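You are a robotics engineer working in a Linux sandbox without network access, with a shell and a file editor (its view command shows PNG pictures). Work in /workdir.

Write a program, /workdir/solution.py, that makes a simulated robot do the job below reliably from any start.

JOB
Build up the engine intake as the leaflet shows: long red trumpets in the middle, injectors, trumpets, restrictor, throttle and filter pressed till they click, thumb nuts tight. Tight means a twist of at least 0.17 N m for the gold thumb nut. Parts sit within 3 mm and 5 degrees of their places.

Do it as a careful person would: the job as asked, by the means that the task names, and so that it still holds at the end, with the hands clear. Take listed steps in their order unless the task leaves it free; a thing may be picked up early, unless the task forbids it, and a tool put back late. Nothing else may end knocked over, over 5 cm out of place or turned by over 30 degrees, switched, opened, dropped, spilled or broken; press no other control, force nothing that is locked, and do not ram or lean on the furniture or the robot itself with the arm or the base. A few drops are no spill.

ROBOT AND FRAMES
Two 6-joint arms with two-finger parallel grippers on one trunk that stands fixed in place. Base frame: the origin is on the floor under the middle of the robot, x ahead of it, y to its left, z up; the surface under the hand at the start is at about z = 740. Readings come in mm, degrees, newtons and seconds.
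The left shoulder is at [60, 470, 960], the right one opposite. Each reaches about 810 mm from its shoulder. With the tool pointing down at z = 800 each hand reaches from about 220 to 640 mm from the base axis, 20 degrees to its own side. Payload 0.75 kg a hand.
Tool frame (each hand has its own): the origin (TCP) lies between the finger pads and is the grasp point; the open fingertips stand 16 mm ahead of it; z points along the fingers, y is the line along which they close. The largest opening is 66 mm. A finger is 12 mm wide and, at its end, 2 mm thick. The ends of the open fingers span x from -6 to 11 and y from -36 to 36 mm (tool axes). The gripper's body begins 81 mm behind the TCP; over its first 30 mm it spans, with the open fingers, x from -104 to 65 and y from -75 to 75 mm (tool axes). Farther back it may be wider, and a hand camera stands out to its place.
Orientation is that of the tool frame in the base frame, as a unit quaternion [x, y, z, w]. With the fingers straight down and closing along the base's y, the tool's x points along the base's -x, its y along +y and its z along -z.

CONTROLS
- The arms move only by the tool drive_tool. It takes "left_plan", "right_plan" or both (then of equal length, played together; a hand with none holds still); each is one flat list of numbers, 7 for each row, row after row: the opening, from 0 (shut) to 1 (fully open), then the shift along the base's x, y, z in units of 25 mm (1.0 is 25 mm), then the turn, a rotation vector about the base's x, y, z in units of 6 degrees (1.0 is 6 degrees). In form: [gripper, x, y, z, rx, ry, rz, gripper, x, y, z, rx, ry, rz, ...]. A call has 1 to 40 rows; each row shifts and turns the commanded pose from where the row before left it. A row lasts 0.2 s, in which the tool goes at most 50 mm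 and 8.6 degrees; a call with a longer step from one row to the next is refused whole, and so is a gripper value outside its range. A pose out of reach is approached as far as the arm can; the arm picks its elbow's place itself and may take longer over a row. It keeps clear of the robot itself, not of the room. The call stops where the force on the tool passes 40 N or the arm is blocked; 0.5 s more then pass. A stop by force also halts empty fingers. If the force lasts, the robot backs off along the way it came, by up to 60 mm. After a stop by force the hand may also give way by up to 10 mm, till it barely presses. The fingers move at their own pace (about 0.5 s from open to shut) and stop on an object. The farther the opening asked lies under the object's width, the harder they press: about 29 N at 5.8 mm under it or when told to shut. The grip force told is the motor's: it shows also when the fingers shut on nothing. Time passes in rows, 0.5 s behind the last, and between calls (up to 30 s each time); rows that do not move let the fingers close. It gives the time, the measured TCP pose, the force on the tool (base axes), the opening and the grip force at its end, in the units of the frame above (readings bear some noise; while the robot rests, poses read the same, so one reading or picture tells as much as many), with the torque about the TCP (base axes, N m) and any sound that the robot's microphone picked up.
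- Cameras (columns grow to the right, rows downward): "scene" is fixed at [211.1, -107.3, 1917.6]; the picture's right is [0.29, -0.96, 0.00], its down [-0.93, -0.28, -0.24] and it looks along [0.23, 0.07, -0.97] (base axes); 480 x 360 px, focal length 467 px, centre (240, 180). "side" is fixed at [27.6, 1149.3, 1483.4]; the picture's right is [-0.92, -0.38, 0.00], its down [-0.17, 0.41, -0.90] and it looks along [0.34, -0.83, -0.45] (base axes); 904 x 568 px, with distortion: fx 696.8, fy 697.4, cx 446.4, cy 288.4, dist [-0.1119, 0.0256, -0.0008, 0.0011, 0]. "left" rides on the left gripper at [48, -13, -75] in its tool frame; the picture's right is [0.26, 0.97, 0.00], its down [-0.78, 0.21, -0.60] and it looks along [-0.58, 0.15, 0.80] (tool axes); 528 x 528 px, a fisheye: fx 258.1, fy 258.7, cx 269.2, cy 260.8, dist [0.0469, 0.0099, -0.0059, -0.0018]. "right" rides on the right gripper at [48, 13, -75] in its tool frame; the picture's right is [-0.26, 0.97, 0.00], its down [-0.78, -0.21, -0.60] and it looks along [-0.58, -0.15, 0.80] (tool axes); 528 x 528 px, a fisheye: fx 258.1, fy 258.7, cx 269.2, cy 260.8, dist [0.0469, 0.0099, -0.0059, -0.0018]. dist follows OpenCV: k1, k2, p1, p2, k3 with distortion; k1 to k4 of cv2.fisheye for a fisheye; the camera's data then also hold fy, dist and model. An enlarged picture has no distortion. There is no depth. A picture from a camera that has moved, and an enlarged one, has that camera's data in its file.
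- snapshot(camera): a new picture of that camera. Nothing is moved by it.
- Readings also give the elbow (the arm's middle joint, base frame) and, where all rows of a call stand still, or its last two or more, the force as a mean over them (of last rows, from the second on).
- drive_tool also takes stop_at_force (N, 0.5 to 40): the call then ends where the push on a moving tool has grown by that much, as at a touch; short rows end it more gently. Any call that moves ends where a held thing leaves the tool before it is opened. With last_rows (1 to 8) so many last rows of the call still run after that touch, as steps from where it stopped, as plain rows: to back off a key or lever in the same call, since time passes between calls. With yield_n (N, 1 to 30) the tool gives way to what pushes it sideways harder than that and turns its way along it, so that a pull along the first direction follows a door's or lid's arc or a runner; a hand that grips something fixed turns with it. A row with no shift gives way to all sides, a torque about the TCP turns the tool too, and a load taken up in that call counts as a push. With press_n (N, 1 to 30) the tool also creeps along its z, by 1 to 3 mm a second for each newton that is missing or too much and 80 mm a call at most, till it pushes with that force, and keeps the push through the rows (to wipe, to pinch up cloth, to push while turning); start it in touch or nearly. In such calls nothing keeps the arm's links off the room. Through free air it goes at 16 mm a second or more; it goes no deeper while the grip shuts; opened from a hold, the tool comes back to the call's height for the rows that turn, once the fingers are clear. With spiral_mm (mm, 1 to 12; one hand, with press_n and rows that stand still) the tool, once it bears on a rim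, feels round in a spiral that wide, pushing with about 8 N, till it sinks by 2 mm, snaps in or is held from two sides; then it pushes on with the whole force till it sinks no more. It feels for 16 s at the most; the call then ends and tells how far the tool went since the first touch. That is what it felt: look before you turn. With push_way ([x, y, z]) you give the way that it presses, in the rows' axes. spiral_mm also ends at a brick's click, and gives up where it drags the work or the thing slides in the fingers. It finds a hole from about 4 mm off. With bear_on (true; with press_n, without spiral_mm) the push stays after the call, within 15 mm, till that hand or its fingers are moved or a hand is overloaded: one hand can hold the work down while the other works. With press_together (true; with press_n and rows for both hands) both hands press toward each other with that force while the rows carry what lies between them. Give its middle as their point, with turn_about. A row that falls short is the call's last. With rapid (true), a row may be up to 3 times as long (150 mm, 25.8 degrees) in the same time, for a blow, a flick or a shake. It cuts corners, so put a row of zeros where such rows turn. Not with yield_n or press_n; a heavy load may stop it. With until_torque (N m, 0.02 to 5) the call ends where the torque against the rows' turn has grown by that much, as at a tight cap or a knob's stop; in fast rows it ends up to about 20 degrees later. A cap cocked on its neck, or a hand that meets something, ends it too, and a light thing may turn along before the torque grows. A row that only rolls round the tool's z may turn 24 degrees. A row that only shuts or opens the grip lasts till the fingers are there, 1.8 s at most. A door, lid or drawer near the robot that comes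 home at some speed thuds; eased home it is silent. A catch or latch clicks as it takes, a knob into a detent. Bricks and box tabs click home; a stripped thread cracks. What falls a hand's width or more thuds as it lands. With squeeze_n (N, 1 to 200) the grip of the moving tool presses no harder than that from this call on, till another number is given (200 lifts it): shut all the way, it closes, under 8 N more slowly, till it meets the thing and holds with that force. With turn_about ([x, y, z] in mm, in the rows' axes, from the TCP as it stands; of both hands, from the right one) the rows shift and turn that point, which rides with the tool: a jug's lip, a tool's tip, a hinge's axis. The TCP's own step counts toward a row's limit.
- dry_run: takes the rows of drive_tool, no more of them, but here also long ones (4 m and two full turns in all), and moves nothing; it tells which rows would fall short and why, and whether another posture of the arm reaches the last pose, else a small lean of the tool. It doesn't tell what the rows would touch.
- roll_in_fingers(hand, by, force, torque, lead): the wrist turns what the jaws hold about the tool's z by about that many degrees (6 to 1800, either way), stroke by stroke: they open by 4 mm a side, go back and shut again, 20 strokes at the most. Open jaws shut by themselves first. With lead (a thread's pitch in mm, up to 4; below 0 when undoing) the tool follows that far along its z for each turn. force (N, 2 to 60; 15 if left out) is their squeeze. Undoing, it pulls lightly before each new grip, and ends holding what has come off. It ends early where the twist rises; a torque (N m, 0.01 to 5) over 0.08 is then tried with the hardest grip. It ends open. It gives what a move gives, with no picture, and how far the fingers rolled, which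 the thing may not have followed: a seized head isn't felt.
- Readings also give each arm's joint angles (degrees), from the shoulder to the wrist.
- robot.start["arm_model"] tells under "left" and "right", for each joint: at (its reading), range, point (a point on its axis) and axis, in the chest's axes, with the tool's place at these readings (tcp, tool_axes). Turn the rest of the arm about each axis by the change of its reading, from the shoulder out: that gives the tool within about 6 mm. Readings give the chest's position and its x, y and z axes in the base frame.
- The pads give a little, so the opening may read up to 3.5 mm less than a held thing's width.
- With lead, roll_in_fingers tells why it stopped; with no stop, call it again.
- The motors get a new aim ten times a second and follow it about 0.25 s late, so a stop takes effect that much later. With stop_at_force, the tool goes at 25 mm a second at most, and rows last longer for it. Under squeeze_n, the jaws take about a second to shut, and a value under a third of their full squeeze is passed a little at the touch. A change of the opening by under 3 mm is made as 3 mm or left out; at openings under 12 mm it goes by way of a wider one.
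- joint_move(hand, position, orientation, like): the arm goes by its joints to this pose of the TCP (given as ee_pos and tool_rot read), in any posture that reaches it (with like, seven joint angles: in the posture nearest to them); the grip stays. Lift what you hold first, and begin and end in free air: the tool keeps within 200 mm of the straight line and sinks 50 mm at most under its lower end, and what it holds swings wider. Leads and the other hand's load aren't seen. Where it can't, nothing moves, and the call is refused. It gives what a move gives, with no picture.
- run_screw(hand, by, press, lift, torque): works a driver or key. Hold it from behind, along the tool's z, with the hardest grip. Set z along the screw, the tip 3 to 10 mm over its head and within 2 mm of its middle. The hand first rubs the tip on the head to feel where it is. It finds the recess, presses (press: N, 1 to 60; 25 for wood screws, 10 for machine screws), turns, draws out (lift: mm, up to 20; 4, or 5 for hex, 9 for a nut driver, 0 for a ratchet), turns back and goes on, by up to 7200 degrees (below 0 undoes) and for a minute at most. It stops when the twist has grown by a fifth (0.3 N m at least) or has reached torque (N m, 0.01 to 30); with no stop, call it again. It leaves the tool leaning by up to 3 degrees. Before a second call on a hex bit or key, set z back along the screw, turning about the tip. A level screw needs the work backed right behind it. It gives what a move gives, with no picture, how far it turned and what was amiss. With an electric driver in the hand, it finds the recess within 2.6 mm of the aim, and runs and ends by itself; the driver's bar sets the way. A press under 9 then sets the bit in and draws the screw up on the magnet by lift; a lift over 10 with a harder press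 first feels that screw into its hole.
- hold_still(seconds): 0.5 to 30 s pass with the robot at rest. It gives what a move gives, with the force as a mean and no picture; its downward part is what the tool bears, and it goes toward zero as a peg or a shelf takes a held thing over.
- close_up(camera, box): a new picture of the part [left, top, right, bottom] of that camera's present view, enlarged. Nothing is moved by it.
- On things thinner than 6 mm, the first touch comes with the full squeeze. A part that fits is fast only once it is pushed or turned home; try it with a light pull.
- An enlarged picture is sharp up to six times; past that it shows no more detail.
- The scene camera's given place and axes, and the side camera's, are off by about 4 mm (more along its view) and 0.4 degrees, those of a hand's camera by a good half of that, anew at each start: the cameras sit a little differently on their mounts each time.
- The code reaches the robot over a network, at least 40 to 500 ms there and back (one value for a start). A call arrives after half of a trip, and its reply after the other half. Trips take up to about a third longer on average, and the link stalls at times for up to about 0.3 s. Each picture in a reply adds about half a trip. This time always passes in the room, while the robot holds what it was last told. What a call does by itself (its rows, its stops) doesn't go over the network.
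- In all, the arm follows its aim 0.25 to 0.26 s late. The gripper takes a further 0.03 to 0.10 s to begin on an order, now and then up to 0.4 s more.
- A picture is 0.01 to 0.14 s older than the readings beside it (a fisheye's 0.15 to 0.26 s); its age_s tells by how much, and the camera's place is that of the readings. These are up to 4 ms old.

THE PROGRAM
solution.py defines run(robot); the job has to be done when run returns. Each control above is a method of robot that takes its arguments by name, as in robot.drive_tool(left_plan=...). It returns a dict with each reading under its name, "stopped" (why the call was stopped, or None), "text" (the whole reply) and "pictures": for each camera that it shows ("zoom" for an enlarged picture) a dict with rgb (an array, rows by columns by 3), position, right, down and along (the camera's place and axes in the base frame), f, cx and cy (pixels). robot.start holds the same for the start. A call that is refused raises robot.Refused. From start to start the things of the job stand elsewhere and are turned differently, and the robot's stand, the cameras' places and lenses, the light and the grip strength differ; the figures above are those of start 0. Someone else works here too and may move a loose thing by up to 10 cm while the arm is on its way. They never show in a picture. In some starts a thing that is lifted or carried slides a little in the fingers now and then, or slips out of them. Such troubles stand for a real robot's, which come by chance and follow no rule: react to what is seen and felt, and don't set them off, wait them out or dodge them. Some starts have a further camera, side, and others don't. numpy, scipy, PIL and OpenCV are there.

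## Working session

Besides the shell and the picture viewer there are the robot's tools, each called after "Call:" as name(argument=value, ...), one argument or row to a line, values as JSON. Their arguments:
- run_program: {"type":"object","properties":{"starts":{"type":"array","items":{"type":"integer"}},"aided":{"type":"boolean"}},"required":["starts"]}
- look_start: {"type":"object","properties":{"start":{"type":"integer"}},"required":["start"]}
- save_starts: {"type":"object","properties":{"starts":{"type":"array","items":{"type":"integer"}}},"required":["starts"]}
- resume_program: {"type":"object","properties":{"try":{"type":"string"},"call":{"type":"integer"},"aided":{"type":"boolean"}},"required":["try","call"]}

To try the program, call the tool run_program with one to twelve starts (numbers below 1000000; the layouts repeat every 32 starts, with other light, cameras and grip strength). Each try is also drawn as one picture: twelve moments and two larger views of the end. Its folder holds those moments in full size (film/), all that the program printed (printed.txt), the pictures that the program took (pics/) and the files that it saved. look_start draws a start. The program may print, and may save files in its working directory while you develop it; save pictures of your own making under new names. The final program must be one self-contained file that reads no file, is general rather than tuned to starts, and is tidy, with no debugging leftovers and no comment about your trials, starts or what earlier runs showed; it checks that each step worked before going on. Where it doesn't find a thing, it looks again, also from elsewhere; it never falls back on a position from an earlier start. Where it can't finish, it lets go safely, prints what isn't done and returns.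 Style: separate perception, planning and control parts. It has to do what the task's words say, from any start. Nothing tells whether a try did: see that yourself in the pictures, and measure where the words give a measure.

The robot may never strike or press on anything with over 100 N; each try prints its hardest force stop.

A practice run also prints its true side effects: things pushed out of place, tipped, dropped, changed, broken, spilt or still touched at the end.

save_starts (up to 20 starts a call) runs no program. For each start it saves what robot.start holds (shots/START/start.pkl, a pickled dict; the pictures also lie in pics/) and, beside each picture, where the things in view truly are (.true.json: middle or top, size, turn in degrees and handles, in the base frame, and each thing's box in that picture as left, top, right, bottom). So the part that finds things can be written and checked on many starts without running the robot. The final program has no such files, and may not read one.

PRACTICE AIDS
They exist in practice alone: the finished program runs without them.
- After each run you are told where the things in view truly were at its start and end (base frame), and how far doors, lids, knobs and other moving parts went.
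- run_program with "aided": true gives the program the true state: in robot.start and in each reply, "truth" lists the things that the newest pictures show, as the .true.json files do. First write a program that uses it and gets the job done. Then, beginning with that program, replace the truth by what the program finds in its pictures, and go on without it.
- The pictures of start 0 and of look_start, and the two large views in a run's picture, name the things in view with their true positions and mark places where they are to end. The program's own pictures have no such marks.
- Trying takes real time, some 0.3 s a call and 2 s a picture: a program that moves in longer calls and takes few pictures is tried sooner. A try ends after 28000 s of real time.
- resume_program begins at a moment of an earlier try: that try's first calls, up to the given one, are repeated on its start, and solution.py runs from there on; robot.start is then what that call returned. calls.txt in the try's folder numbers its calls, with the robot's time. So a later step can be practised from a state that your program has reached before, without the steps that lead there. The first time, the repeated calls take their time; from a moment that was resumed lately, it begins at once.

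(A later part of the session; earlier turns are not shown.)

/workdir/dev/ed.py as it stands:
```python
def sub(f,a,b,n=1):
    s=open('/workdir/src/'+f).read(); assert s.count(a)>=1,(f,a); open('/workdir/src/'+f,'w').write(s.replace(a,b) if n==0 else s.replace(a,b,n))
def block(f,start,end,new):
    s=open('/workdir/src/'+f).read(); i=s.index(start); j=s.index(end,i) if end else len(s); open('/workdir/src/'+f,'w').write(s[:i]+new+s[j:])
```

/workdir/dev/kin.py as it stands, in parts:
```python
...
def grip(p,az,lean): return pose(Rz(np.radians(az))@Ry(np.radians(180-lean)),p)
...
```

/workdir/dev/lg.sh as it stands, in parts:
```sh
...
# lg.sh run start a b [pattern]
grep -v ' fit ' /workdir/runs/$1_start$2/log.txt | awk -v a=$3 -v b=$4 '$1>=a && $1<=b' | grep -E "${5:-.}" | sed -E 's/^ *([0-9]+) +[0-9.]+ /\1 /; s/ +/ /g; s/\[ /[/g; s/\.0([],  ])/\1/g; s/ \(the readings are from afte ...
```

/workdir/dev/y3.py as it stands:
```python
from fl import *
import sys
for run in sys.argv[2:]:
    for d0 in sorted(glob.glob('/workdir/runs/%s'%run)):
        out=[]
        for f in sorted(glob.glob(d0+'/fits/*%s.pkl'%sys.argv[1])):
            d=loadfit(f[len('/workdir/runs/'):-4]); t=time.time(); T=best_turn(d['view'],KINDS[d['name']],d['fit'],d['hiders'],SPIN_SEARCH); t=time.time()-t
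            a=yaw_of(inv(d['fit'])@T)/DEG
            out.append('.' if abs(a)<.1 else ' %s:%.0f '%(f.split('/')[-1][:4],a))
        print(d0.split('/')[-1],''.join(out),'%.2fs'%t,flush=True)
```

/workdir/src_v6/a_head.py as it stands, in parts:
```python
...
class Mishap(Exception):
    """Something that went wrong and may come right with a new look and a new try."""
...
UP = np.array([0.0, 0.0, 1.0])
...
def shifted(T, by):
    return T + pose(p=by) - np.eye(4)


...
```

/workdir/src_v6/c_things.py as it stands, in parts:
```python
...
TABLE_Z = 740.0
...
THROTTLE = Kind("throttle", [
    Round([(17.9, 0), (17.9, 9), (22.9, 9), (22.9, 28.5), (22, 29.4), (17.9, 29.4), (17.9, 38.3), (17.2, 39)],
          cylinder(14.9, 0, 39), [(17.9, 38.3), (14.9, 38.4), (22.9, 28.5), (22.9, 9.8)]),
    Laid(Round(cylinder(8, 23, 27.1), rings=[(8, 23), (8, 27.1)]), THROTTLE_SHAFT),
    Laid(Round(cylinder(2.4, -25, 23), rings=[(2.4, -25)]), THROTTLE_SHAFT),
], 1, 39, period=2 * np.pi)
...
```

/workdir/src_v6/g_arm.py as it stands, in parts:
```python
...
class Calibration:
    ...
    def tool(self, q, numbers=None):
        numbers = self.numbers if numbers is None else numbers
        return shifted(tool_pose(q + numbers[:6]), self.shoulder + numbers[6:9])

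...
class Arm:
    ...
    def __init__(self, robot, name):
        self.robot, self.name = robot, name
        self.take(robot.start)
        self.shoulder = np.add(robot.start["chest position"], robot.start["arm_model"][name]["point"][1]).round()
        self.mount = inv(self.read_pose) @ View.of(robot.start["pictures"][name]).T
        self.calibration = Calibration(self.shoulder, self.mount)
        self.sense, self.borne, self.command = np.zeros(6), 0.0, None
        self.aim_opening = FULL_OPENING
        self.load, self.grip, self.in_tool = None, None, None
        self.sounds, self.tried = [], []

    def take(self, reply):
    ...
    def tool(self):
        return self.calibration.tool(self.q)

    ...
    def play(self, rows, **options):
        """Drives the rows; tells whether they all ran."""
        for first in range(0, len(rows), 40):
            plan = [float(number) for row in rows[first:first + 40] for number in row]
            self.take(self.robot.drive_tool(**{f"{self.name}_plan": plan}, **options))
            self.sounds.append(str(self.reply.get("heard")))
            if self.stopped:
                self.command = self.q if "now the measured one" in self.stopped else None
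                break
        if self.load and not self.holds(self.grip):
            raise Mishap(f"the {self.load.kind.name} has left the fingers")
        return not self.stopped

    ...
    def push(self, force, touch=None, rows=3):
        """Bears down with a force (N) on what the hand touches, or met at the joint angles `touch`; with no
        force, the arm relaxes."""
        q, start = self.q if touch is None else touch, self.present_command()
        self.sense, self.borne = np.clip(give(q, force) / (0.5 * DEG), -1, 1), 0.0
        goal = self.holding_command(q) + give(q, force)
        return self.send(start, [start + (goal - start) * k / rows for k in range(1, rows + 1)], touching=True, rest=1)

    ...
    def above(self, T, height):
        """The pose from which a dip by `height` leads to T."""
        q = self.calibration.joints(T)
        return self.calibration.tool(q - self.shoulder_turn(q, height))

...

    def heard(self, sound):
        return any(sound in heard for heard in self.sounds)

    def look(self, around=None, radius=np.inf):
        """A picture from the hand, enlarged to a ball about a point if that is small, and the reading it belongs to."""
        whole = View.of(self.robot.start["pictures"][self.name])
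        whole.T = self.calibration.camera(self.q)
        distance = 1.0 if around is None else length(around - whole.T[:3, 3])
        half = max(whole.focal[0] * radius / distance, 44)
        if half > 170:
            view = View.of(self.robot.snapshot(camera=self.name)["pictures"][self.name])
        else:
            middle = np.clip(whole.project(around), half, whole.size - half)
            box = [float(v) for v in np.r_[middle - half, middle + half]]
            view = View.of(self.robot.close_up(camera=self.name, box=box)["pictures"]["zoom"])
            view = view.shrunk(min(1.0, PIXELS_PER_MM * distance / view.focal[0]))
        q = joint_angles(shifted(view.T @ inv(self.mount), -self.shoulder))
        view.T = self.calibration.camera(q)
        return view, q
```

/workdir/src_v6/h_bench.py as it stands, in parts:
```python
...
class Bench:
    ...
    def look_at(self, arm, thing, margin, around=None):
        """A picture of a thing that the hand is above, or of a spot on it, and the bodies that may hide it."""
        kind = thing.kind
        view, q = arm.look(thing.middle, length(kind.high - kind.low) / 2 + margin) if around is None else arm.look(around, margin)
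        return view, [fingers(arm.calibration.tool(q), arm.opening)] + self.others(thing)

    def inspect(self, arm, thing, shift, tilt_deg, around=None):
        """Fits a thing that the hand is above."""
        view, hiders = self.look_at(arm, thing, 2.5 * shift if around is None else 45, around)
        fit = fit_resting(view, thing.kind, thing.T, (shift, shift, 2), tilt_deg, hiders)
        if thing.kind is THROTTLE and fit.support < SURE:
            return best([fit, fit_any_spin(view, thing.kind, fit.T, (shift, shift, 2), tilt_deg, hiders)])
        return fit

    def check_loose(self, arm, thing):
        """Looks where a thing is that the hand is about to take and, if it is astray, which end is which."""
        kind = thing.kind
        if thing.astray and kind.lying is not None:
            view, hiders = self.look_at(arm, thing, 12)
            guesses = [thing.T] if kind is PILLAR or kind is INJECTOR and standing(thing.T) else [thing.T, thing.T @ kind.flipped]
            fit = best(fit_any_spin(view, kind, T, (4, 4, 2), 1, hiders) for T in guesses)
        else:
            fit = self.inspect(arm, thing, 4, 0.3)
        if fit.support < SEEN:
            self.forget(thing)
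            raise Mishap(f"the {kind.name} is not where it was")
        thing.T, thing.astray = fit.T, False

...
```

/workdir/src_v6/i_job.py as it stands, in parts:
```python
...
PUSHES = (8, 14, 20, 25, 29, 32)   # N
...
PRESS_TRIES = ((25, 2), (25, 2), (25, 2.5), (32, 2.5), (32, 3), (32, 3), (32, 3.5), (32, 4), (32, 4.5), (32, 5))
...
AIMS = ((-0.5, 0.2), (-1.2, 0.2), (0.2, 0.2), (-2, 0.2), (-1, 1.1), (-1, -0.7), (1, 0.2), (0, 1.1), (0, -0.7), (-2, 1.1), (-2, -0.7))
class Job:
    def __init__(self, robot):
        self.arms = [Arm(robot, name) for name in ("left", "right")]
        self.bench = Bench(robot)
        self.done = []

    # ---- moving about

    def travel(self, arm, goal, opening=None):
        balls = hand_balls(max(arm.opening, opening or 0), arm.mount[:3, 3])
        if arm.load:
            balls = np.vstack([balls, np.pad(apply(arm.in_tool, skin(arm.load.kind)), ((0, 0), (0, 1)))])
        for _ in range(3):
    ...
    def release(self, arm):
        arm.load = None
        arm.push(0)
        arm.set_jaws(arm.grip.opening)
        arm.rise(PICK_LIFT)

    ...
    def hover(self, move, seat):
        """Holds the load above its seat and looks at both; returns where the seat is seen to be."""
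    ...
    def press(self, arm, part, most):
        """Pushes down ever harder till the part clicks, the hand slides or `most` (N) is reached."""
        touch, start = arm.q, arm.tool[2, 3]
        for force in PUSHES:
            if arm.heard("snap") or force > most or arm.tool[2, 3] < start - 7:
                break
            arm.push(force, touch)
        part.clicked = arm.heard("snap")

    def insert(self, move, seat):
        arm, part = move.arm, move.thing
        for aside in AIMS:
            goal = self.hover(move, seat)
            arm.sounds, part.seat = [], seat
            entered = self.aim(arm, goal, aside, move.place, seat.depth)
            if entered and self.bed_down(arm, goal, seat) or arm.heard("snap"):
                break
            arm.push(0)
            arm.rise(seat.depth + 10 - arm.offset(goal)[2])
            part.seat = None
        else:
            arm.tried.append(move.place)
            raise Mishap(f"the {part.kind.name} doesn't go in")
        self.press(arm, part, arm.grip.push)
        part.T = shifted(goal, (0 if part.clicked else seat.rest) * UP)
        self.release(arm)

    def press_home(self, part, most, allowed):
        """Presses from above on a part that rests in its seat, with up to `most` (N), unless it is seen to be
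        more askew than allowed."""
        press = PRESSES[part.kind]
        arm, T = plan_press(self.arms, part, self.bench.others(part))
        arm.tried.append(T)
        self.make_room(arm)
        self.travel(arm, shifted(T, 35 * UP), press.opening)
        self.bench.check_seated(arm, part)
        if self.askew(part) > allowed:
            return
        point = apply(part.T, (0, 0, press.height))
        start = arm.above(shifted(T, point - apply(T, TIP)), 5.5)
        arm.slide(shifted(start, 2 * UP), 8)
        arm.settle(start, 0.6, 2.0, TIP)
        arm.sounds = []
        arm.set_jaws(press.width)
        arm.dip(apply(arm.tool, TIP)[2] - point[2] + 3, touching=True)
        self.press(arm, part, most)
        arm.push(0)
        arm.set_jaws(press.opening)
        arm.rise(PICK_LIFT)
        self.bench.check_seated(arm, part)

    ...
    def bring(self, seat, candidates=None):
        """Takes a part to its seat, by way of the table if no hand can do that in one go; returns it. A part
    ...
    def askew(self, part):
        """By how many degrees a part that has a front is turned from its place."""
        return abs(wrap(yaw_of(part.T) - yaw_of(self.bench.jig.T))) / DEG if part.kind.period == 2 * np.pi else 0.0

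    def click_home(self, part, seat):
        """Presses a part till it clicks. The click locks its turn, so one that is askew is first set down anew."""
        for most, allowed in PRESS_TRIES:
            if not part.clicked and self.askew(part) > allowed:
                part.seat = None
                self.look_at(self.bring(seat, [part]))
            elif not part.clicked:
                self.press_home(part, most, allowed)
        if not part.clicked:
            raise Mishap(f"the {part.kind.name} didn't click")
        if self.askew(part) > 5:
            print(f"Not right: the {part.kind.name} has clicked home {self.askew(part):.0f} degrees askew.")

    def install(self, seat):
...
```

```bash
cd /workdir && grep -E "PLAN|load|SEEN|AIM|down|PUSH|snap|MISHAP|=====" runs/035_start110/log.txt | awk '$1>=1668 && $1<=1830' | sed -E 's/^ *([0-9]+) +[0-9.]+ /\1 /; s/ +/ /g' | cut -c1-150
```

```text
1668 ===== throttle [ 0. 0. 173.]
1668 PLAN 8.2 right lean 20 pick 49 place 40 l20 r-0 h39 relay [ 569. -250.] [320. 0. 740.]
1676 load [-0.7 1. -1.2] tilt 0.9 open 34.6
1678 load [-0.8 0.9 -1.2] tilt 0.2 open 34.6
1683 AIM True
1684 down [ 2.4 2.8 -0.7]
1687 PLAN 1.7 left lean 35 pick -30 place -30 l35 r0 h39 final [322. 3.] [547. 57. 913.]
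1697 load [-1.6 1. 0.2] tilt 0.2 open 35.3
1699 load [-1.6 1. 0.1] tilt 0.4 open 35.3
1701 SEEN restrictor 0.67 [ 0. 0.8 1.2 0.1 -0.1 -0. ] y0.2
1705 AIM False off [ 0.1 1.3 7.5 -1. -1.2 -0.2] F [ 8. -7. 9.] open 35.3
1709 load [-1.5 1. -0.1] tilt 6.7 open 35.3
1711 SEEN restrictor 0.72 [ 0.1 0.6 1.2 0.1 -0.1 -0. ] y0.2
1715 AIM True off [ 0.3 0.9 2.6 0.6 -0.2 -0.2] F [-10. 9. -2.] open 35.3
1718 load [-1.6 1. -0.1] tilt 2.0 open 35.3
1722 SEEN throttle 0.72 [ 0.9 0.5 2. -0.4 0.1 -4.4] y-4.2
1722 PLAN 1.1 left lean 35 pick -44 place -40 l35 r0 h39 final [548. 57.] [547. 57. 913.]
1729 load [-0.4 1. -0.5] tilt 0.5 open 34.9
1731 load [-0.3 1. -0.5] tilt 0.1 open 34.9
1733 SEEN restrictor 0.66 [ 0. 0.7 1.1 0.1 -0.1 0. ] y0.2
1743 AIM True off [-1.3 2.4 2.3 0.4 0.2 -0.4] F [ 1. -1. 6.] open 34.4
1746 load [-0.7 1. -0.5] tilt 1.8 open 34.4
1750 SEEN throttle 0.71 [ 0.4 0.6 1.9 -0.3 0.1 3. ] y3.2
1750 PLAN 1.7 left lean 40 pick -17 place -20 l40 r0 h39 final [548. 57.] [547. 57. 913.]
1757 load [0.9 1. 0.5] tilt 0.7 open 34.6
1759 load [0.9 1. 0.5] tilt 0.2 open 34.6
1761 SEEN restrictor 0.67 [ 0.1 0.9 1.3 0.2 -0.1 -0. ] y0.2
1766 AIM True off [-0.8 0.5 7.2 0. -0.1 -0.6] F [ 5. -4. 9.] open 34.4
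1769 load [0.3 1. 0.5] tilt 0.5 open 34.4
1773 SEEN throttle 0.71 [ 0.7 0.2 2.1 -0.4 0. -3.5] y-3.3
1773 PLAN 2.2 left lean 40 pick -63 place -60 l40 r0 h39 final [548. 57.] [547. 57. 913.]
1780 load [-0.6 1. -0.1] tilt 0.2 open 35.3
1782 load [-0.5 1. -0.1] tilt 0.4 open 35.3
1784 SEEN restrictor 0.68 [ 0.4 1.2 1.1 0.1 -0.3 0. ] y0.2
1787 AIM False off [ 0.5 1.4 8.1 -0.1 -0.2 -0.1] F [-1. -1. 4.] open 35.3
1791 load [-0.5 1. -0.2] tilt 0.6 open 35.3
1793 SEEN restrictor 0.70 [ 0.3 1.1 1.2 0.1 -0.2 0. ] y0.2
1799 AIM False off [ 0.9 1.5 7.5 -0.6 -0.2 -0.8] F [-1. 1. 4.] open 35.3
1803 load [-0.5 1. -0.1] tilt 1.6 open 35.3
1805 SEEN restrictor 0.72 [ 0.5 0.9 1.3 0.1 -0.3 0. ] y0.2
1810 AIM True off [ 0.9 0.9 3.3 0.6 -0.7 -0.2] F [-10. 7. -2.] open 35.3
1813 load [-0.4 1. -0.3] tilt 0.5 open 35.3
1817 SEEN throttle 0.67 [ 0.6 1.1 1.9 -0.2 0.1 -0.3] y-0.1
1817 PRESSPLAN left -30 35
1819 SEEN throttle 0.70 [ 0.7 0.6 1.8 -0.4 0.1 -0.7] y-0.4
1824 PUSH 8 l pinch [ 2.2 0.6 212.6] h -30 l 35 F [-0. 1. 14.] Mz -0.02 open 38.2
1825 ! {} ['heard: snap']
1825 PUSH 14 l pinch [ 2.2 0.3 211.5] h -30 l 35 F [ 9. -9. 24.] Mz 0.1 open 38.2
1829 SEEN throttle 0.71 [ 0.8 0.6 1. -0.5 0.1 -1. ] y-0.8
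1830 ===== air filter [ 0. 0. 202.8]
1830 PLAN 8.2 right lean 15 pick 30 place 60 l15 r0 h60 relay [ 492. -256.] [320. -30. 740.]
```

```bash
cd /workdir && cat dev/sh.py; python dev/sh.py 6 0.7 'runs/035_start111/fits/161[79]*throttle.jpg' 'runs/035_start111/fits/162[13]*throttle.jpg' 'runs/035_start111/fits/167[68]*throttle.jpg' 'runs/035_start111/fits/168[02]*throttle.jpg' 'runs/035_start111/fits/170[2468]*throttle.jpg'
```

```text
import sys,glob,cv2,numpy as np
# usage: sh.py ncols scale files...
n=int(sys.argv[1]); s=float(sys.argv[2]); F=[f for a in sys.argv[3:] for f in sorted(glob.glob(a))]
ims=[]
for f in F:
    im=cv2.imread(f); im=cv2.resize(im,None,fx=s*528/im.shape[0],fy=s*528/im.shape[0],interpolation=cv2.INTER_AREA if s<1 else cv2.INTER_CUBIC)
    cv2.putText(im,f.split('/')[-1][:-4],(3,14),0,.45,(0,255,255)); ims.append(im)
h=max(i.shape[0] for i in ims); w=max(i.shape[1] for i in ims)
W=np.zeros((h*((len(ims)+n-1)//n),w*min(n,len(ims)),3),np.uint8)
for k,i in enumerate(ims): W[h*(k//n):h*(k//n)+i.shape[0],w*(k%n):w*(k%n)+i.shape[1]]=i
cv2.imwrite('/workdir/tmp/a.png',W); print(len(ims),W.shape)
12 (740, 2220, 3)
```

View /workdir/tmp/a.png

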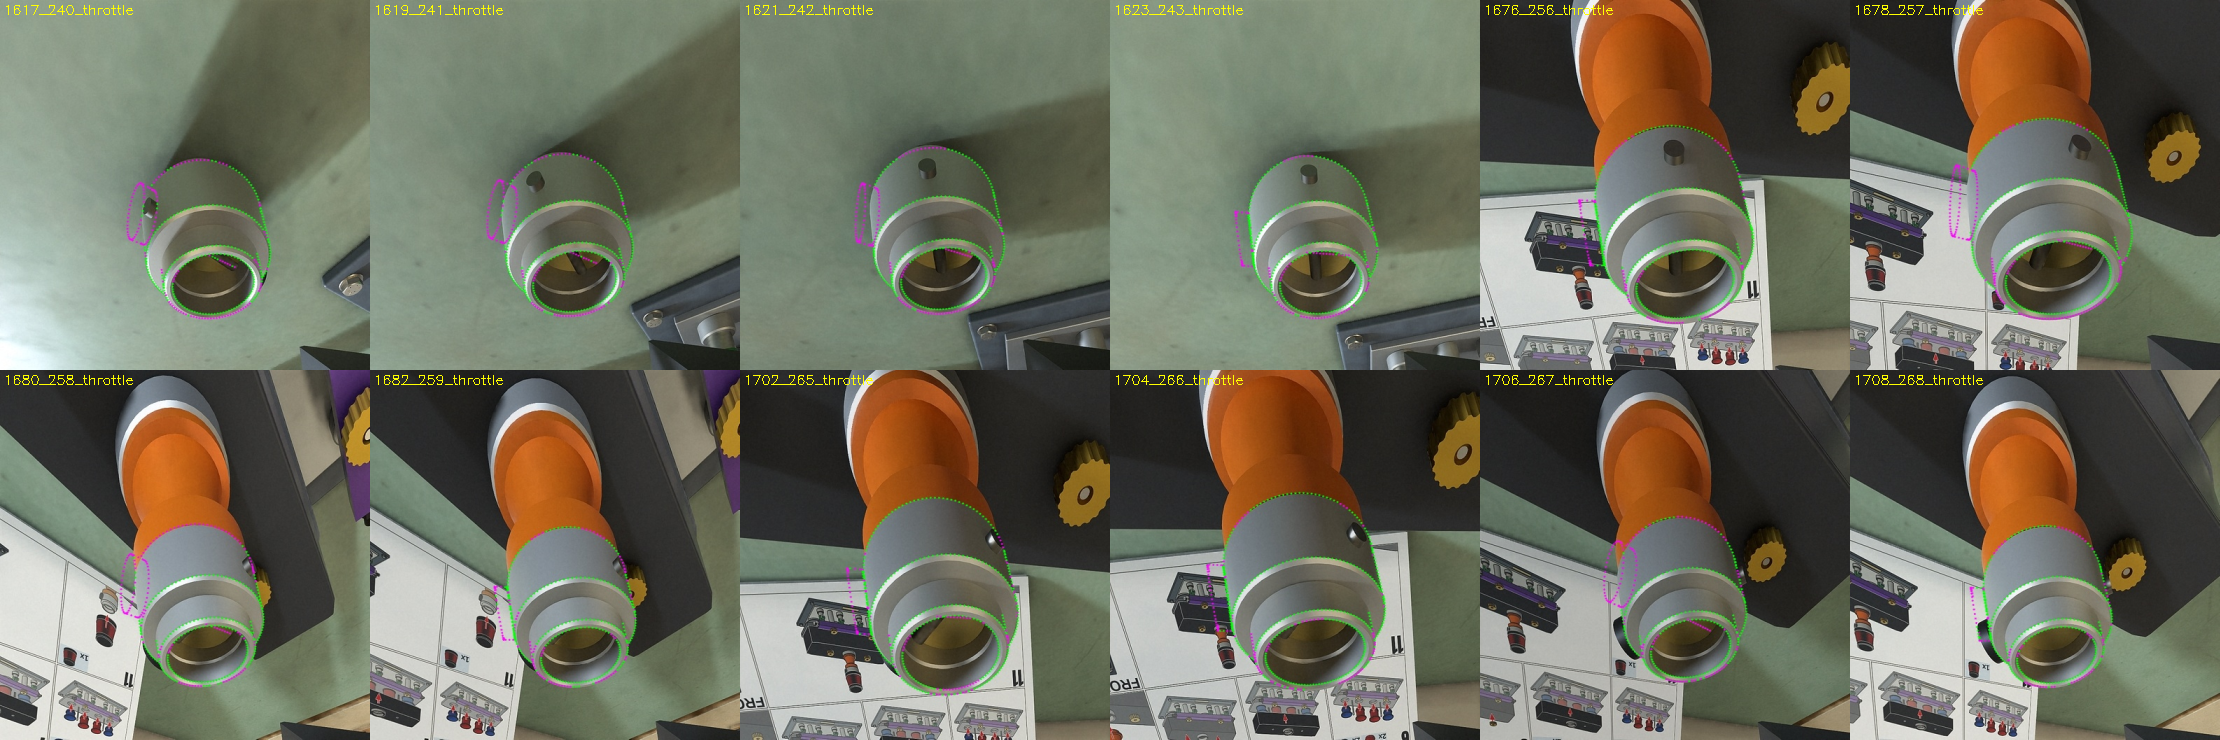

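```bash
cd /workdir && python dev/sh.py 4 0.7 'runs/035_start111/fits/1597*throttle.jpg' 'runs/035_start111/fits/160[35]*throttle.jpg' 'runs/035_start111/fits/1713*throttle.jpg' 'runs/035_start111/fits/1726*throttle.jpg' 'runs/035_start111/fits/173[02]*throttle.jpg' 'runs/035_start111/fits/1742*throttle.jpg'; ls runs/035_start111 runs/035_start111/film | head -50
```

```text
8 (740, 1480, 3)
runs/035_start111:
calls.pkl
calls.txt
cp_air_filter.pkl
cp_cal.pkl
cp_fuel_rail.pkl
cp_injectors.pkl
cp_nuts_on_the_cover.pkl
cp_nuts_on_the_rail.pkl
cp_plenum_cover.pkl
cp_rail_pillars.pkl
cp_restrictor.pkl
cp_throttle.pkl
cp_trumpets.pkl
film
film.png
fits
log.txt
pics
printed.txt
solution.py

runs/035_start111/film:
00_0s.png
01_72s.png
02_158s.png
03_260s.png
04_413s.png
05_632s.png
06_962s.png
07_1186s.png
08_1462s.png
09_1798s.png
10_2458s.png
11_2786s.png
```

View /workdir/tmp/a.png

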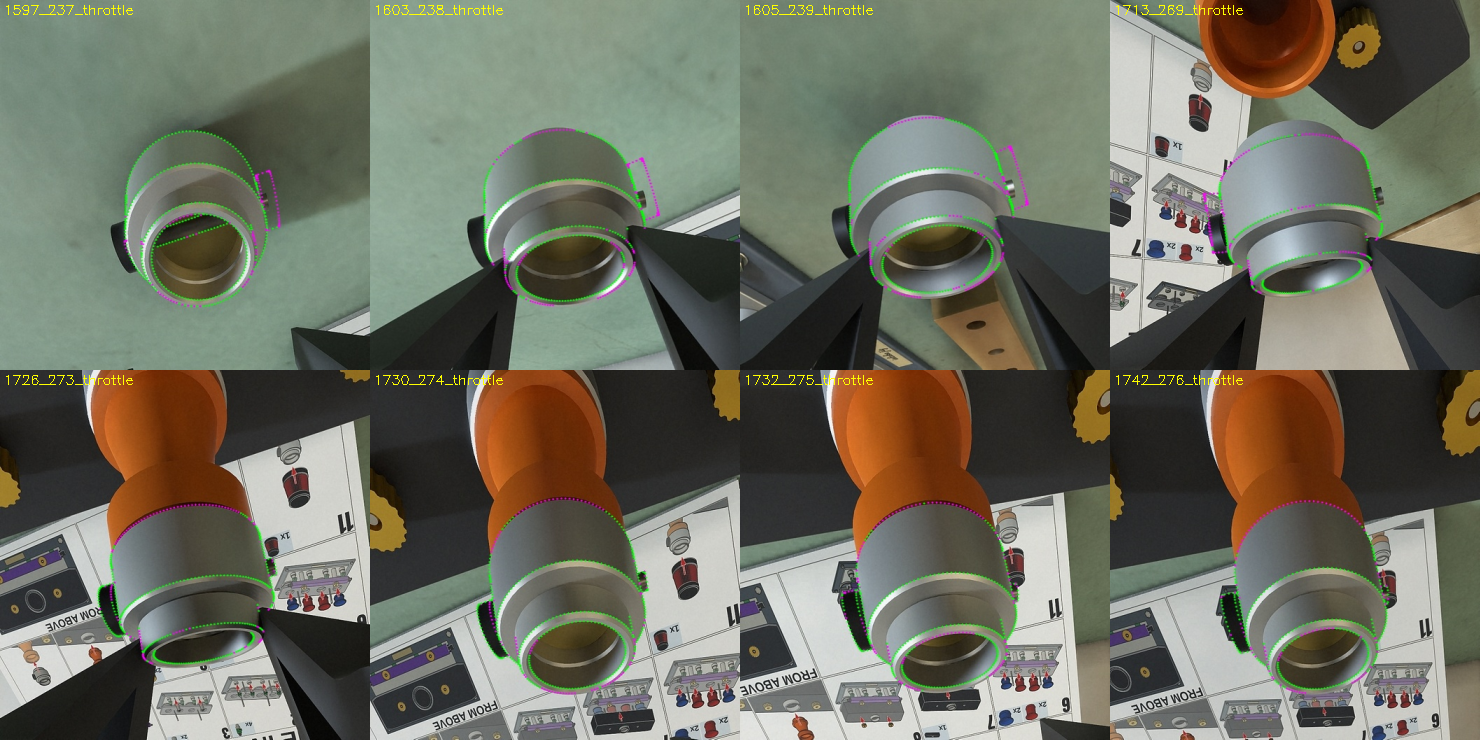

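```bash
cd /workdir/dev; sed -i 's/,SPIN_SEARCH)/)/' y3.py && (python y3.py throttle '033_*' '031_start3*' > ../tmp/y3a.txt 2>&1 &) ; python y3.py throttle '035_*' ; sleep 20; cat ../tmp/y3a.txt
```

```text
035_start100 ............. 1.78s
035_start103 ..... 1666:-45  1678:-48  1709:-48  1.88s
035_start107 ......... 1.62s
035_start108  1.62s
035_start109 ..... 1701:-45  1713:-48  1744:-48  1.59s
035_start110 ........ 1722:-33  1724:-48  1729:-45  1731:-45 . 1750:-51 . 1757:-27 ........ 1813:144 .. 1829:-36 . 1.81s
035_start111  1597:-180  1603:171  1605:171  1617:171  1619:144  1621:120  1623:99  1628:6  1630:-150  1641:96  1645:96  1657:96 . 1676:96  1678:-135  1680:-129  1682:-153  1687:-150 . 1698:-150  1702:-150  1704:63  1706:-120  1708:30  1713:27 ...... 1.85s
035_start97 ..... 1509:-57 . 1516:-57  1525:-57  1529:-57 . 1545:-30 . 1.78s
033_start64 ........ 1.88s
033_start66 ........ 1.70s
033_start67 ...... 1581:-54 .. 1595:-54  1599:-54 ... 1.56s
033_start69 ........ 1.50s
033_start70 ......... 1.53s
033_start72 ........ 1.74s
033_start73 . 1569:45  1570:15  1571:12  1573:15  1584:9  1595:9  1607:9  1618:9 .... 1.70s
033_start74 ........ 1.59s
031_start33 ........ 1.67s
031_start36 ........ 1.67s
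031_start39 .......... 1697:-45  1712:-48 . 1.97s
```

```bash
cd /workdir && python dev/sh.py 5 0.7 'runs/035_start103/fits/1666*throttle.jpg' 'runs/035_start103/fits/1709*throttle.jpg' 'runs/035_start110/fits/1722*throttle.jpg' 'runs/035_start110/fits/1729*throttle.jpg' 'runs/035_start110/fits/1757*throttle.jpg' 'runs/035_start110/fits/1813*throttle.jpg' 'runs/035_start97/fits/1509*throttle.jpg' 'runs/035_start97/fits/1529*throttle.jpg' 'runs/035_start97/fits/1545*throttle.jpg' 'runs/033_start73/fits/1569*throttle.jpg'
```

```text
10 (740, 1850, 3)
```

View /workdir/tmp/a.png

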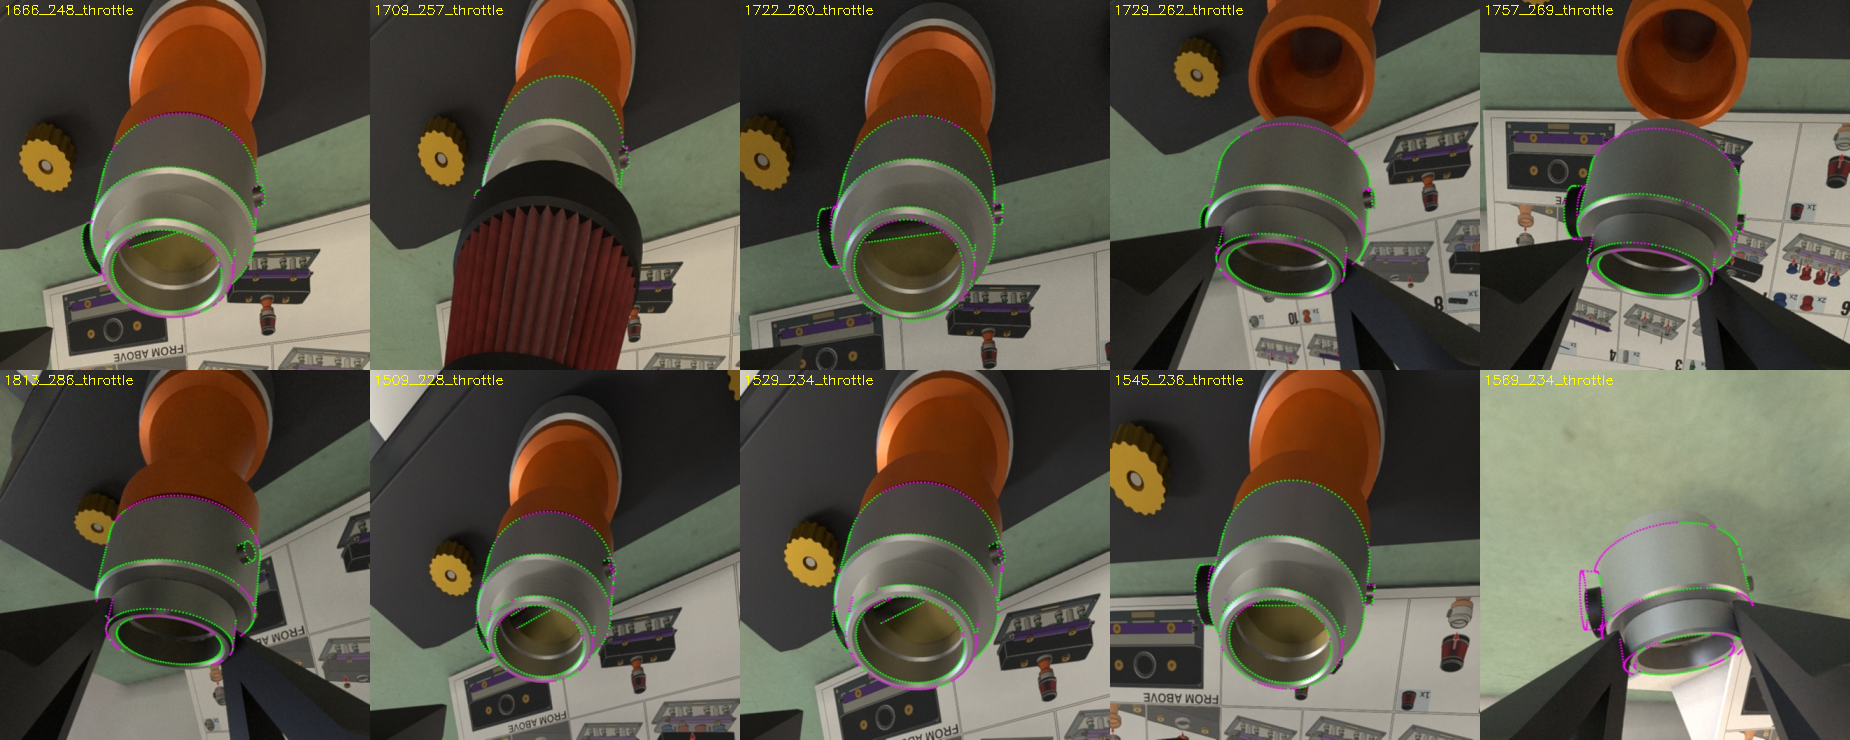

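```bash
cd /workdir && cat > tmp/e.py <<'EOF'
import sys; sys.path.insert(0,'/workdir/dev')
from ed import *
f='h_bench.py'
block(f,'    def inspect(self','    def check_loose','''    def inspect(self, arm, thing, shift, tilt_deg, around=None):
        """Fits a thing that the hand is above. Against the table, the throttle's knob is looked for all round."""
        view, hiders = self.look_at(arm, thing, 2.5 * shift if around is None else 45, around)
        fit = fit_any_spin if thing.kind is THROTTLE and thing.T[2, 3] < TABLE_Z + 5 else fit_resting
        return fit(view, thing.kind, thing.T, (shift, shift, 2), tilt_deg, hiders)

''')
f='g_arm.py'
sub(f,'''        self.sounds, self.tried = [], []
''','''        self.clicks, self.tried = 0, []
''')
sub(f,'''            self.sounds.append(str(self.reply.get("heard")))
''','''            self.clicks += "snap" in str(self.reply.get("heard"))
''')
block(f,'    def heard(self','    def look(self','')
f='i_job.py'
sub(f,'''        self.done = []

''','''        self.done = []

    def clicked(self, part):
        """Whether a click was heard since the part was brought to its seat; no other part is worked on meanwhile."""
        part.clicked = any(arm.clicks for arm in self.arms)
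        return part.clicked

''')
block(f,'        for force in PUSHES:','    def insert','''        for force in PUSHES:
            if not self.clicked(part) and force <= most and arm.tool[2, 3] > start - 7:
                arm.push(force, touch)

''')
sub(f,'''        arm, part = move.arm, move.thing
        for aside in AIMS:
            goal = self.hover(move, seat)
            arm.sounds, part.seat = [], seat
''','''        arm, part = move.arm, move.thing
        for aside in AIMS:
            goal = self.hover(move, seat)
            part.seat = seat
            for either in self.arms:
                either.clicks = 0
''')
sub(f,'or arm.heard("snap"):','or self.clicked(part):')
sub(f,'''        self.press(arm, part, arm.grip.push)
        part.T = shifted(goal, (0 if part.clicked else seat.rest) * UP)
''','''        arm.load = None
        self.press(arm, part, arm.grip.push)
        part.T = shifted(goal, (0 if self.clicked(part) else seat.rest) * UP)
''')
sub(f,'''        arm.sounds = []
''','')
block(f,'        for most, allowed in PRESS_TRIES:','        if self.askew(part) > 5','''        for most, allowed in PRESS_TRIES:
            if self.clicked(part):
                break
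            if self.askew(part) > allowed:
                part.seat = None
                self.look_at(self.bring(seat, [part]))
            else:
                self.press_home(part, most, allowed)
        if not self.clicked(part):
            raise Mishap(f"the {part.kind.name} didn't click")
''')
EOF
python tmp/e.py && ./mk.sh x8 && echo built; grep -n "clicked\|sounds\|heard" src/*.py dev/xlib.py dev/hooks.py; cat runs/035_*/log.txt | grep -o "heard: [a-z, ]*" | sort | uniq -c; cd dev; cat nut3.py; python nut3.py 035 | cut -c1-220
```

```text
built
src/c_things.py:108:        self.seat, self.move, self.clicked = None, None, False
src/g_arm.py:110:            self.clicks += "snap" in str(self.reply.get("heard"))
src/h_bench.py:155:        if part.astray and not part.clicked:
src/i_job.py:26:    def clicked(self, part):
src/i_job.py:27:        """Whether a click was heard since the part was brought to its seat; no other part is worked on meanwhile."""
src/i_job.py:28:        part.clicked = any(arm.clicks for arm in self.arms)
src/i_job.py:29:        return part.clicked
src/i_job.py:170:            if not self.clicked(part) and force <= most and arm.tool[2, 3] > start - 7:
src/i_job.py:181:            if entered and self.bed_down(arm, goal, seat) or self.clicked(part):
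src/i_job.py:191:        part.T = shifted(goal, (0 if self.clicked(part) else seat.rest) * UP)
src/i_job.py:294:            if self.clicked(part):
src/i_job.py:301:        if not self.clicked(part):
src/i_job.py:304:            print(f"Not right: the {part.kind.name} has clicked home {self.askew(part):.0f} degrees askew.")
     86 heard: snap
from vis import *
import re
def load(runs):
  D=[]
  for run in sorted(sum([glob.glob('/workdir/runs/%s_start*'%r) for r in runs],[])):
    if not os.path.exists(run+'/calls.pkl'): continue
    C={c[0]:c for c in pickle.load(open(run+'/calls.pkl','rb'))}; last=None; cur=None
    for l in open(run+'/log.txt'):
        w=l.split()
        if len(w)<3 or not w[0].isdigit(): continue
        if w[2]=='STROKES':
            v=[float(x) for x in l.split('[')[1].split(']')[0].split()]; cur=dict(run=run[-11:],n=w[0],arm=w[3],lean=v[0],span=v[1]-v[2],s=[]); D.append(cur); last=None
        if w[2]=='stroke':
            m=np.array(re.findall(r'\[(\S+) (\S+) z\S+ o([\d.]+)',l),float).reshape(-1,3); n=int(w[0])
            o0=C[n-3-len(m)][3][cur['arm']+'_opening']; st=dict(o=np.r_[o0,m[:,2]],w=m[:,1],mz=m[:,0])
        if w[2]=='SEEN' and w[3]=='thumb' and cur:
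            f=glob.glob(run+'/fits/%04d_*nut.pkl'%int(w[0]))[0]; y=yaw_of(pickle.load(open(f,'rb'))['fit'])/DEG
            t=re.search(r'yaw (\S+)',l); ty=float(t[1]) if t else np.nan; z=float(l.split('[')[1].split()[2])
            if last and st: cur['s'].append(dict(st,turn=wrap(y-last[0],20),true=-wrap(ty-last[1],360),z=z))
            last=(y,ty); st=None
        if w[2]=='=====': cur=None
  return D
import os
if __name__=='__main__':
    D=load(sys.argv[1:]); pickle.dump(D,open('../tmp/nuts.pkl','wb'))
    rise=lambda o: (o-np.minimum.accumulate(o)).max()
    for d in D:
        free=[s for s in d['s'] if s['true']>0.8*d['span']-8]; tight=[s for s in d['s'] if abs(s['true'])<4.5]
        print(d['run'],d['n'],'l%d s%d'%(d['lean'],d['span']),'free',len(free),'ptp',sum(np.ptp(s['o'])>.55 for s in free),'rise',sum(rise(s['o'])>.55 for s in free),'w',sum(s['w'].max(initial=0)>5 for s in free),'| tight',' '.join('%.1f%s'%(rise(s['o']),'w'*int(s['w'].max(initial=0)>5)) for s in tight))
35_start100 305 l5 s130 free 16 ptp 1 rise 0 w 0 | tight 0.0w 1.3 1.3
35_start100 541 l30 s110 free 19 ptp 0 rise 0 w 0 | tight 0.9w 0.6w 0.9w
35_start100 1007 l40 s110 free 19 ptp 0 rise 0 w 0 | tight 1.0 1.3 1.3 1.3
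35_start100 1282 l45 s70 free 32 ptp 15 rise 0 w 0 | tight 1.3 1.3
35_start103 252 l35 s90 free 23 ptp 1 rise 0 w 0 | tight 0.4w 0.4w
35_start103 534 l0 s130 free 16 ptp 0 rise 0 w 0 | tight 0.0w 0.0w
35_start103 1009 l50 s70 free 29 ptp 15 rise 0 w 0 | tight 1.1 1.4 1.4
35_start103 1355 l30 s110 free 19 ptp 0 rise 0 w 0 | tight 1.4 1.1 1.1
35_start107 237 l5 s130 free 16 ptp 0 rise 0 w 0 | tight 0.0w 1.0
35_start107 462 l0 s130 free 16 ptp 0 rise 0 w 0 | tight 1.0 1.3 1.3
35_start107 884 l35 s110 free 19 ptp 1 rise 0 w 0 | tight 1.3 1.3
35_start107 1150 l25 s110 free 19 ptp 1 rise 0 w 0 | tight 1.3 1.3
35_start108 285 l35 s90 free 24 ptp 1 rise 0 w 0 | tight 0.9 0.9
35_start108 573 l25 s110 free 19 ptp 0 rise 0 w 0 | tight 1.4 1.4 1.5 1.4
35_start108 1114 l50 s50 free 48 ptp 2 rise 0 w 0 | tight 1.2 1.2 1.2 1.0
35_start108 1628 l45 s70 free 32 ptp 14 rise 0 w 0 | tight 1.4 1.4 1.5
35_start109 265 l35 s90 free 24 ptp 2 rise 1 w 0 | tight 0.9 0.6w
35_start109 529 l0 s130 free 16 ptp 1 rise 0 w 0 | tight 0.3 0.3w 0.3w
35_start109 998 l50 s70 free 31 ptp 17 rise 0 w 0 | tight 1.2 0.9 0.6 0.3 0.3 0.3 0.0 0.3 0.6
35_start109 1405 l30 s110 free 19 ptp 1 rise 0 w 0 | tight 1.2 0.9w 0.9w
35_start110 252 l35 s90 free 24 ptp 0 rise 0 w 0 | tight 0.2 1.2 1.2 1.0
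35_start110 548 l0 s130 free 16 ptp 0 rise 0 w 0 | tight 0.0w 0.2w 0.0w
35_start110 1004 l50 s70 free 30 ptp 14 rise 0 w 0 | tight 0.2 0.4 0.4 0.6 0.4 0.6 0.6
35_start110 1395 l30 s110 free 19 ptp 0 rise 0 w 0 | tight 1.4 1.2 1.2
35_start111 257 l5 s130 free 16 ptp 2 rise 1 w 0 | tight 0.4 1.5
35_start111 504 l30 s110 free 19 ptp 0 rise 0 w 0 | tight 1.5 0.7w
35_start111 991 l45 s110 free 19 ptp 2 rise 0 w 0 | tight 0.7w 1.5
35_start111 1246 l45 s70 free 29 ptp 16 rise 0 w 0 | tight 1.5 1.5 1.5
035_start97 281 l0 s130 free 16 ptp 0 rise 0 w 0 | tight 0.6 0.3w
035_start97 527 l0 s130 free 16 ptp 1 rise 0 w 0 | tight 1.2 1.2w
035_start97 981 l35 s110 free 19 ptp 1 rise 0 w 0 | tight 1.2 0.9 1.2
035_start97 1254 l35 s130 free 16 ptp 1 rise 0 w 0 | tight 1.2 0.0w
```

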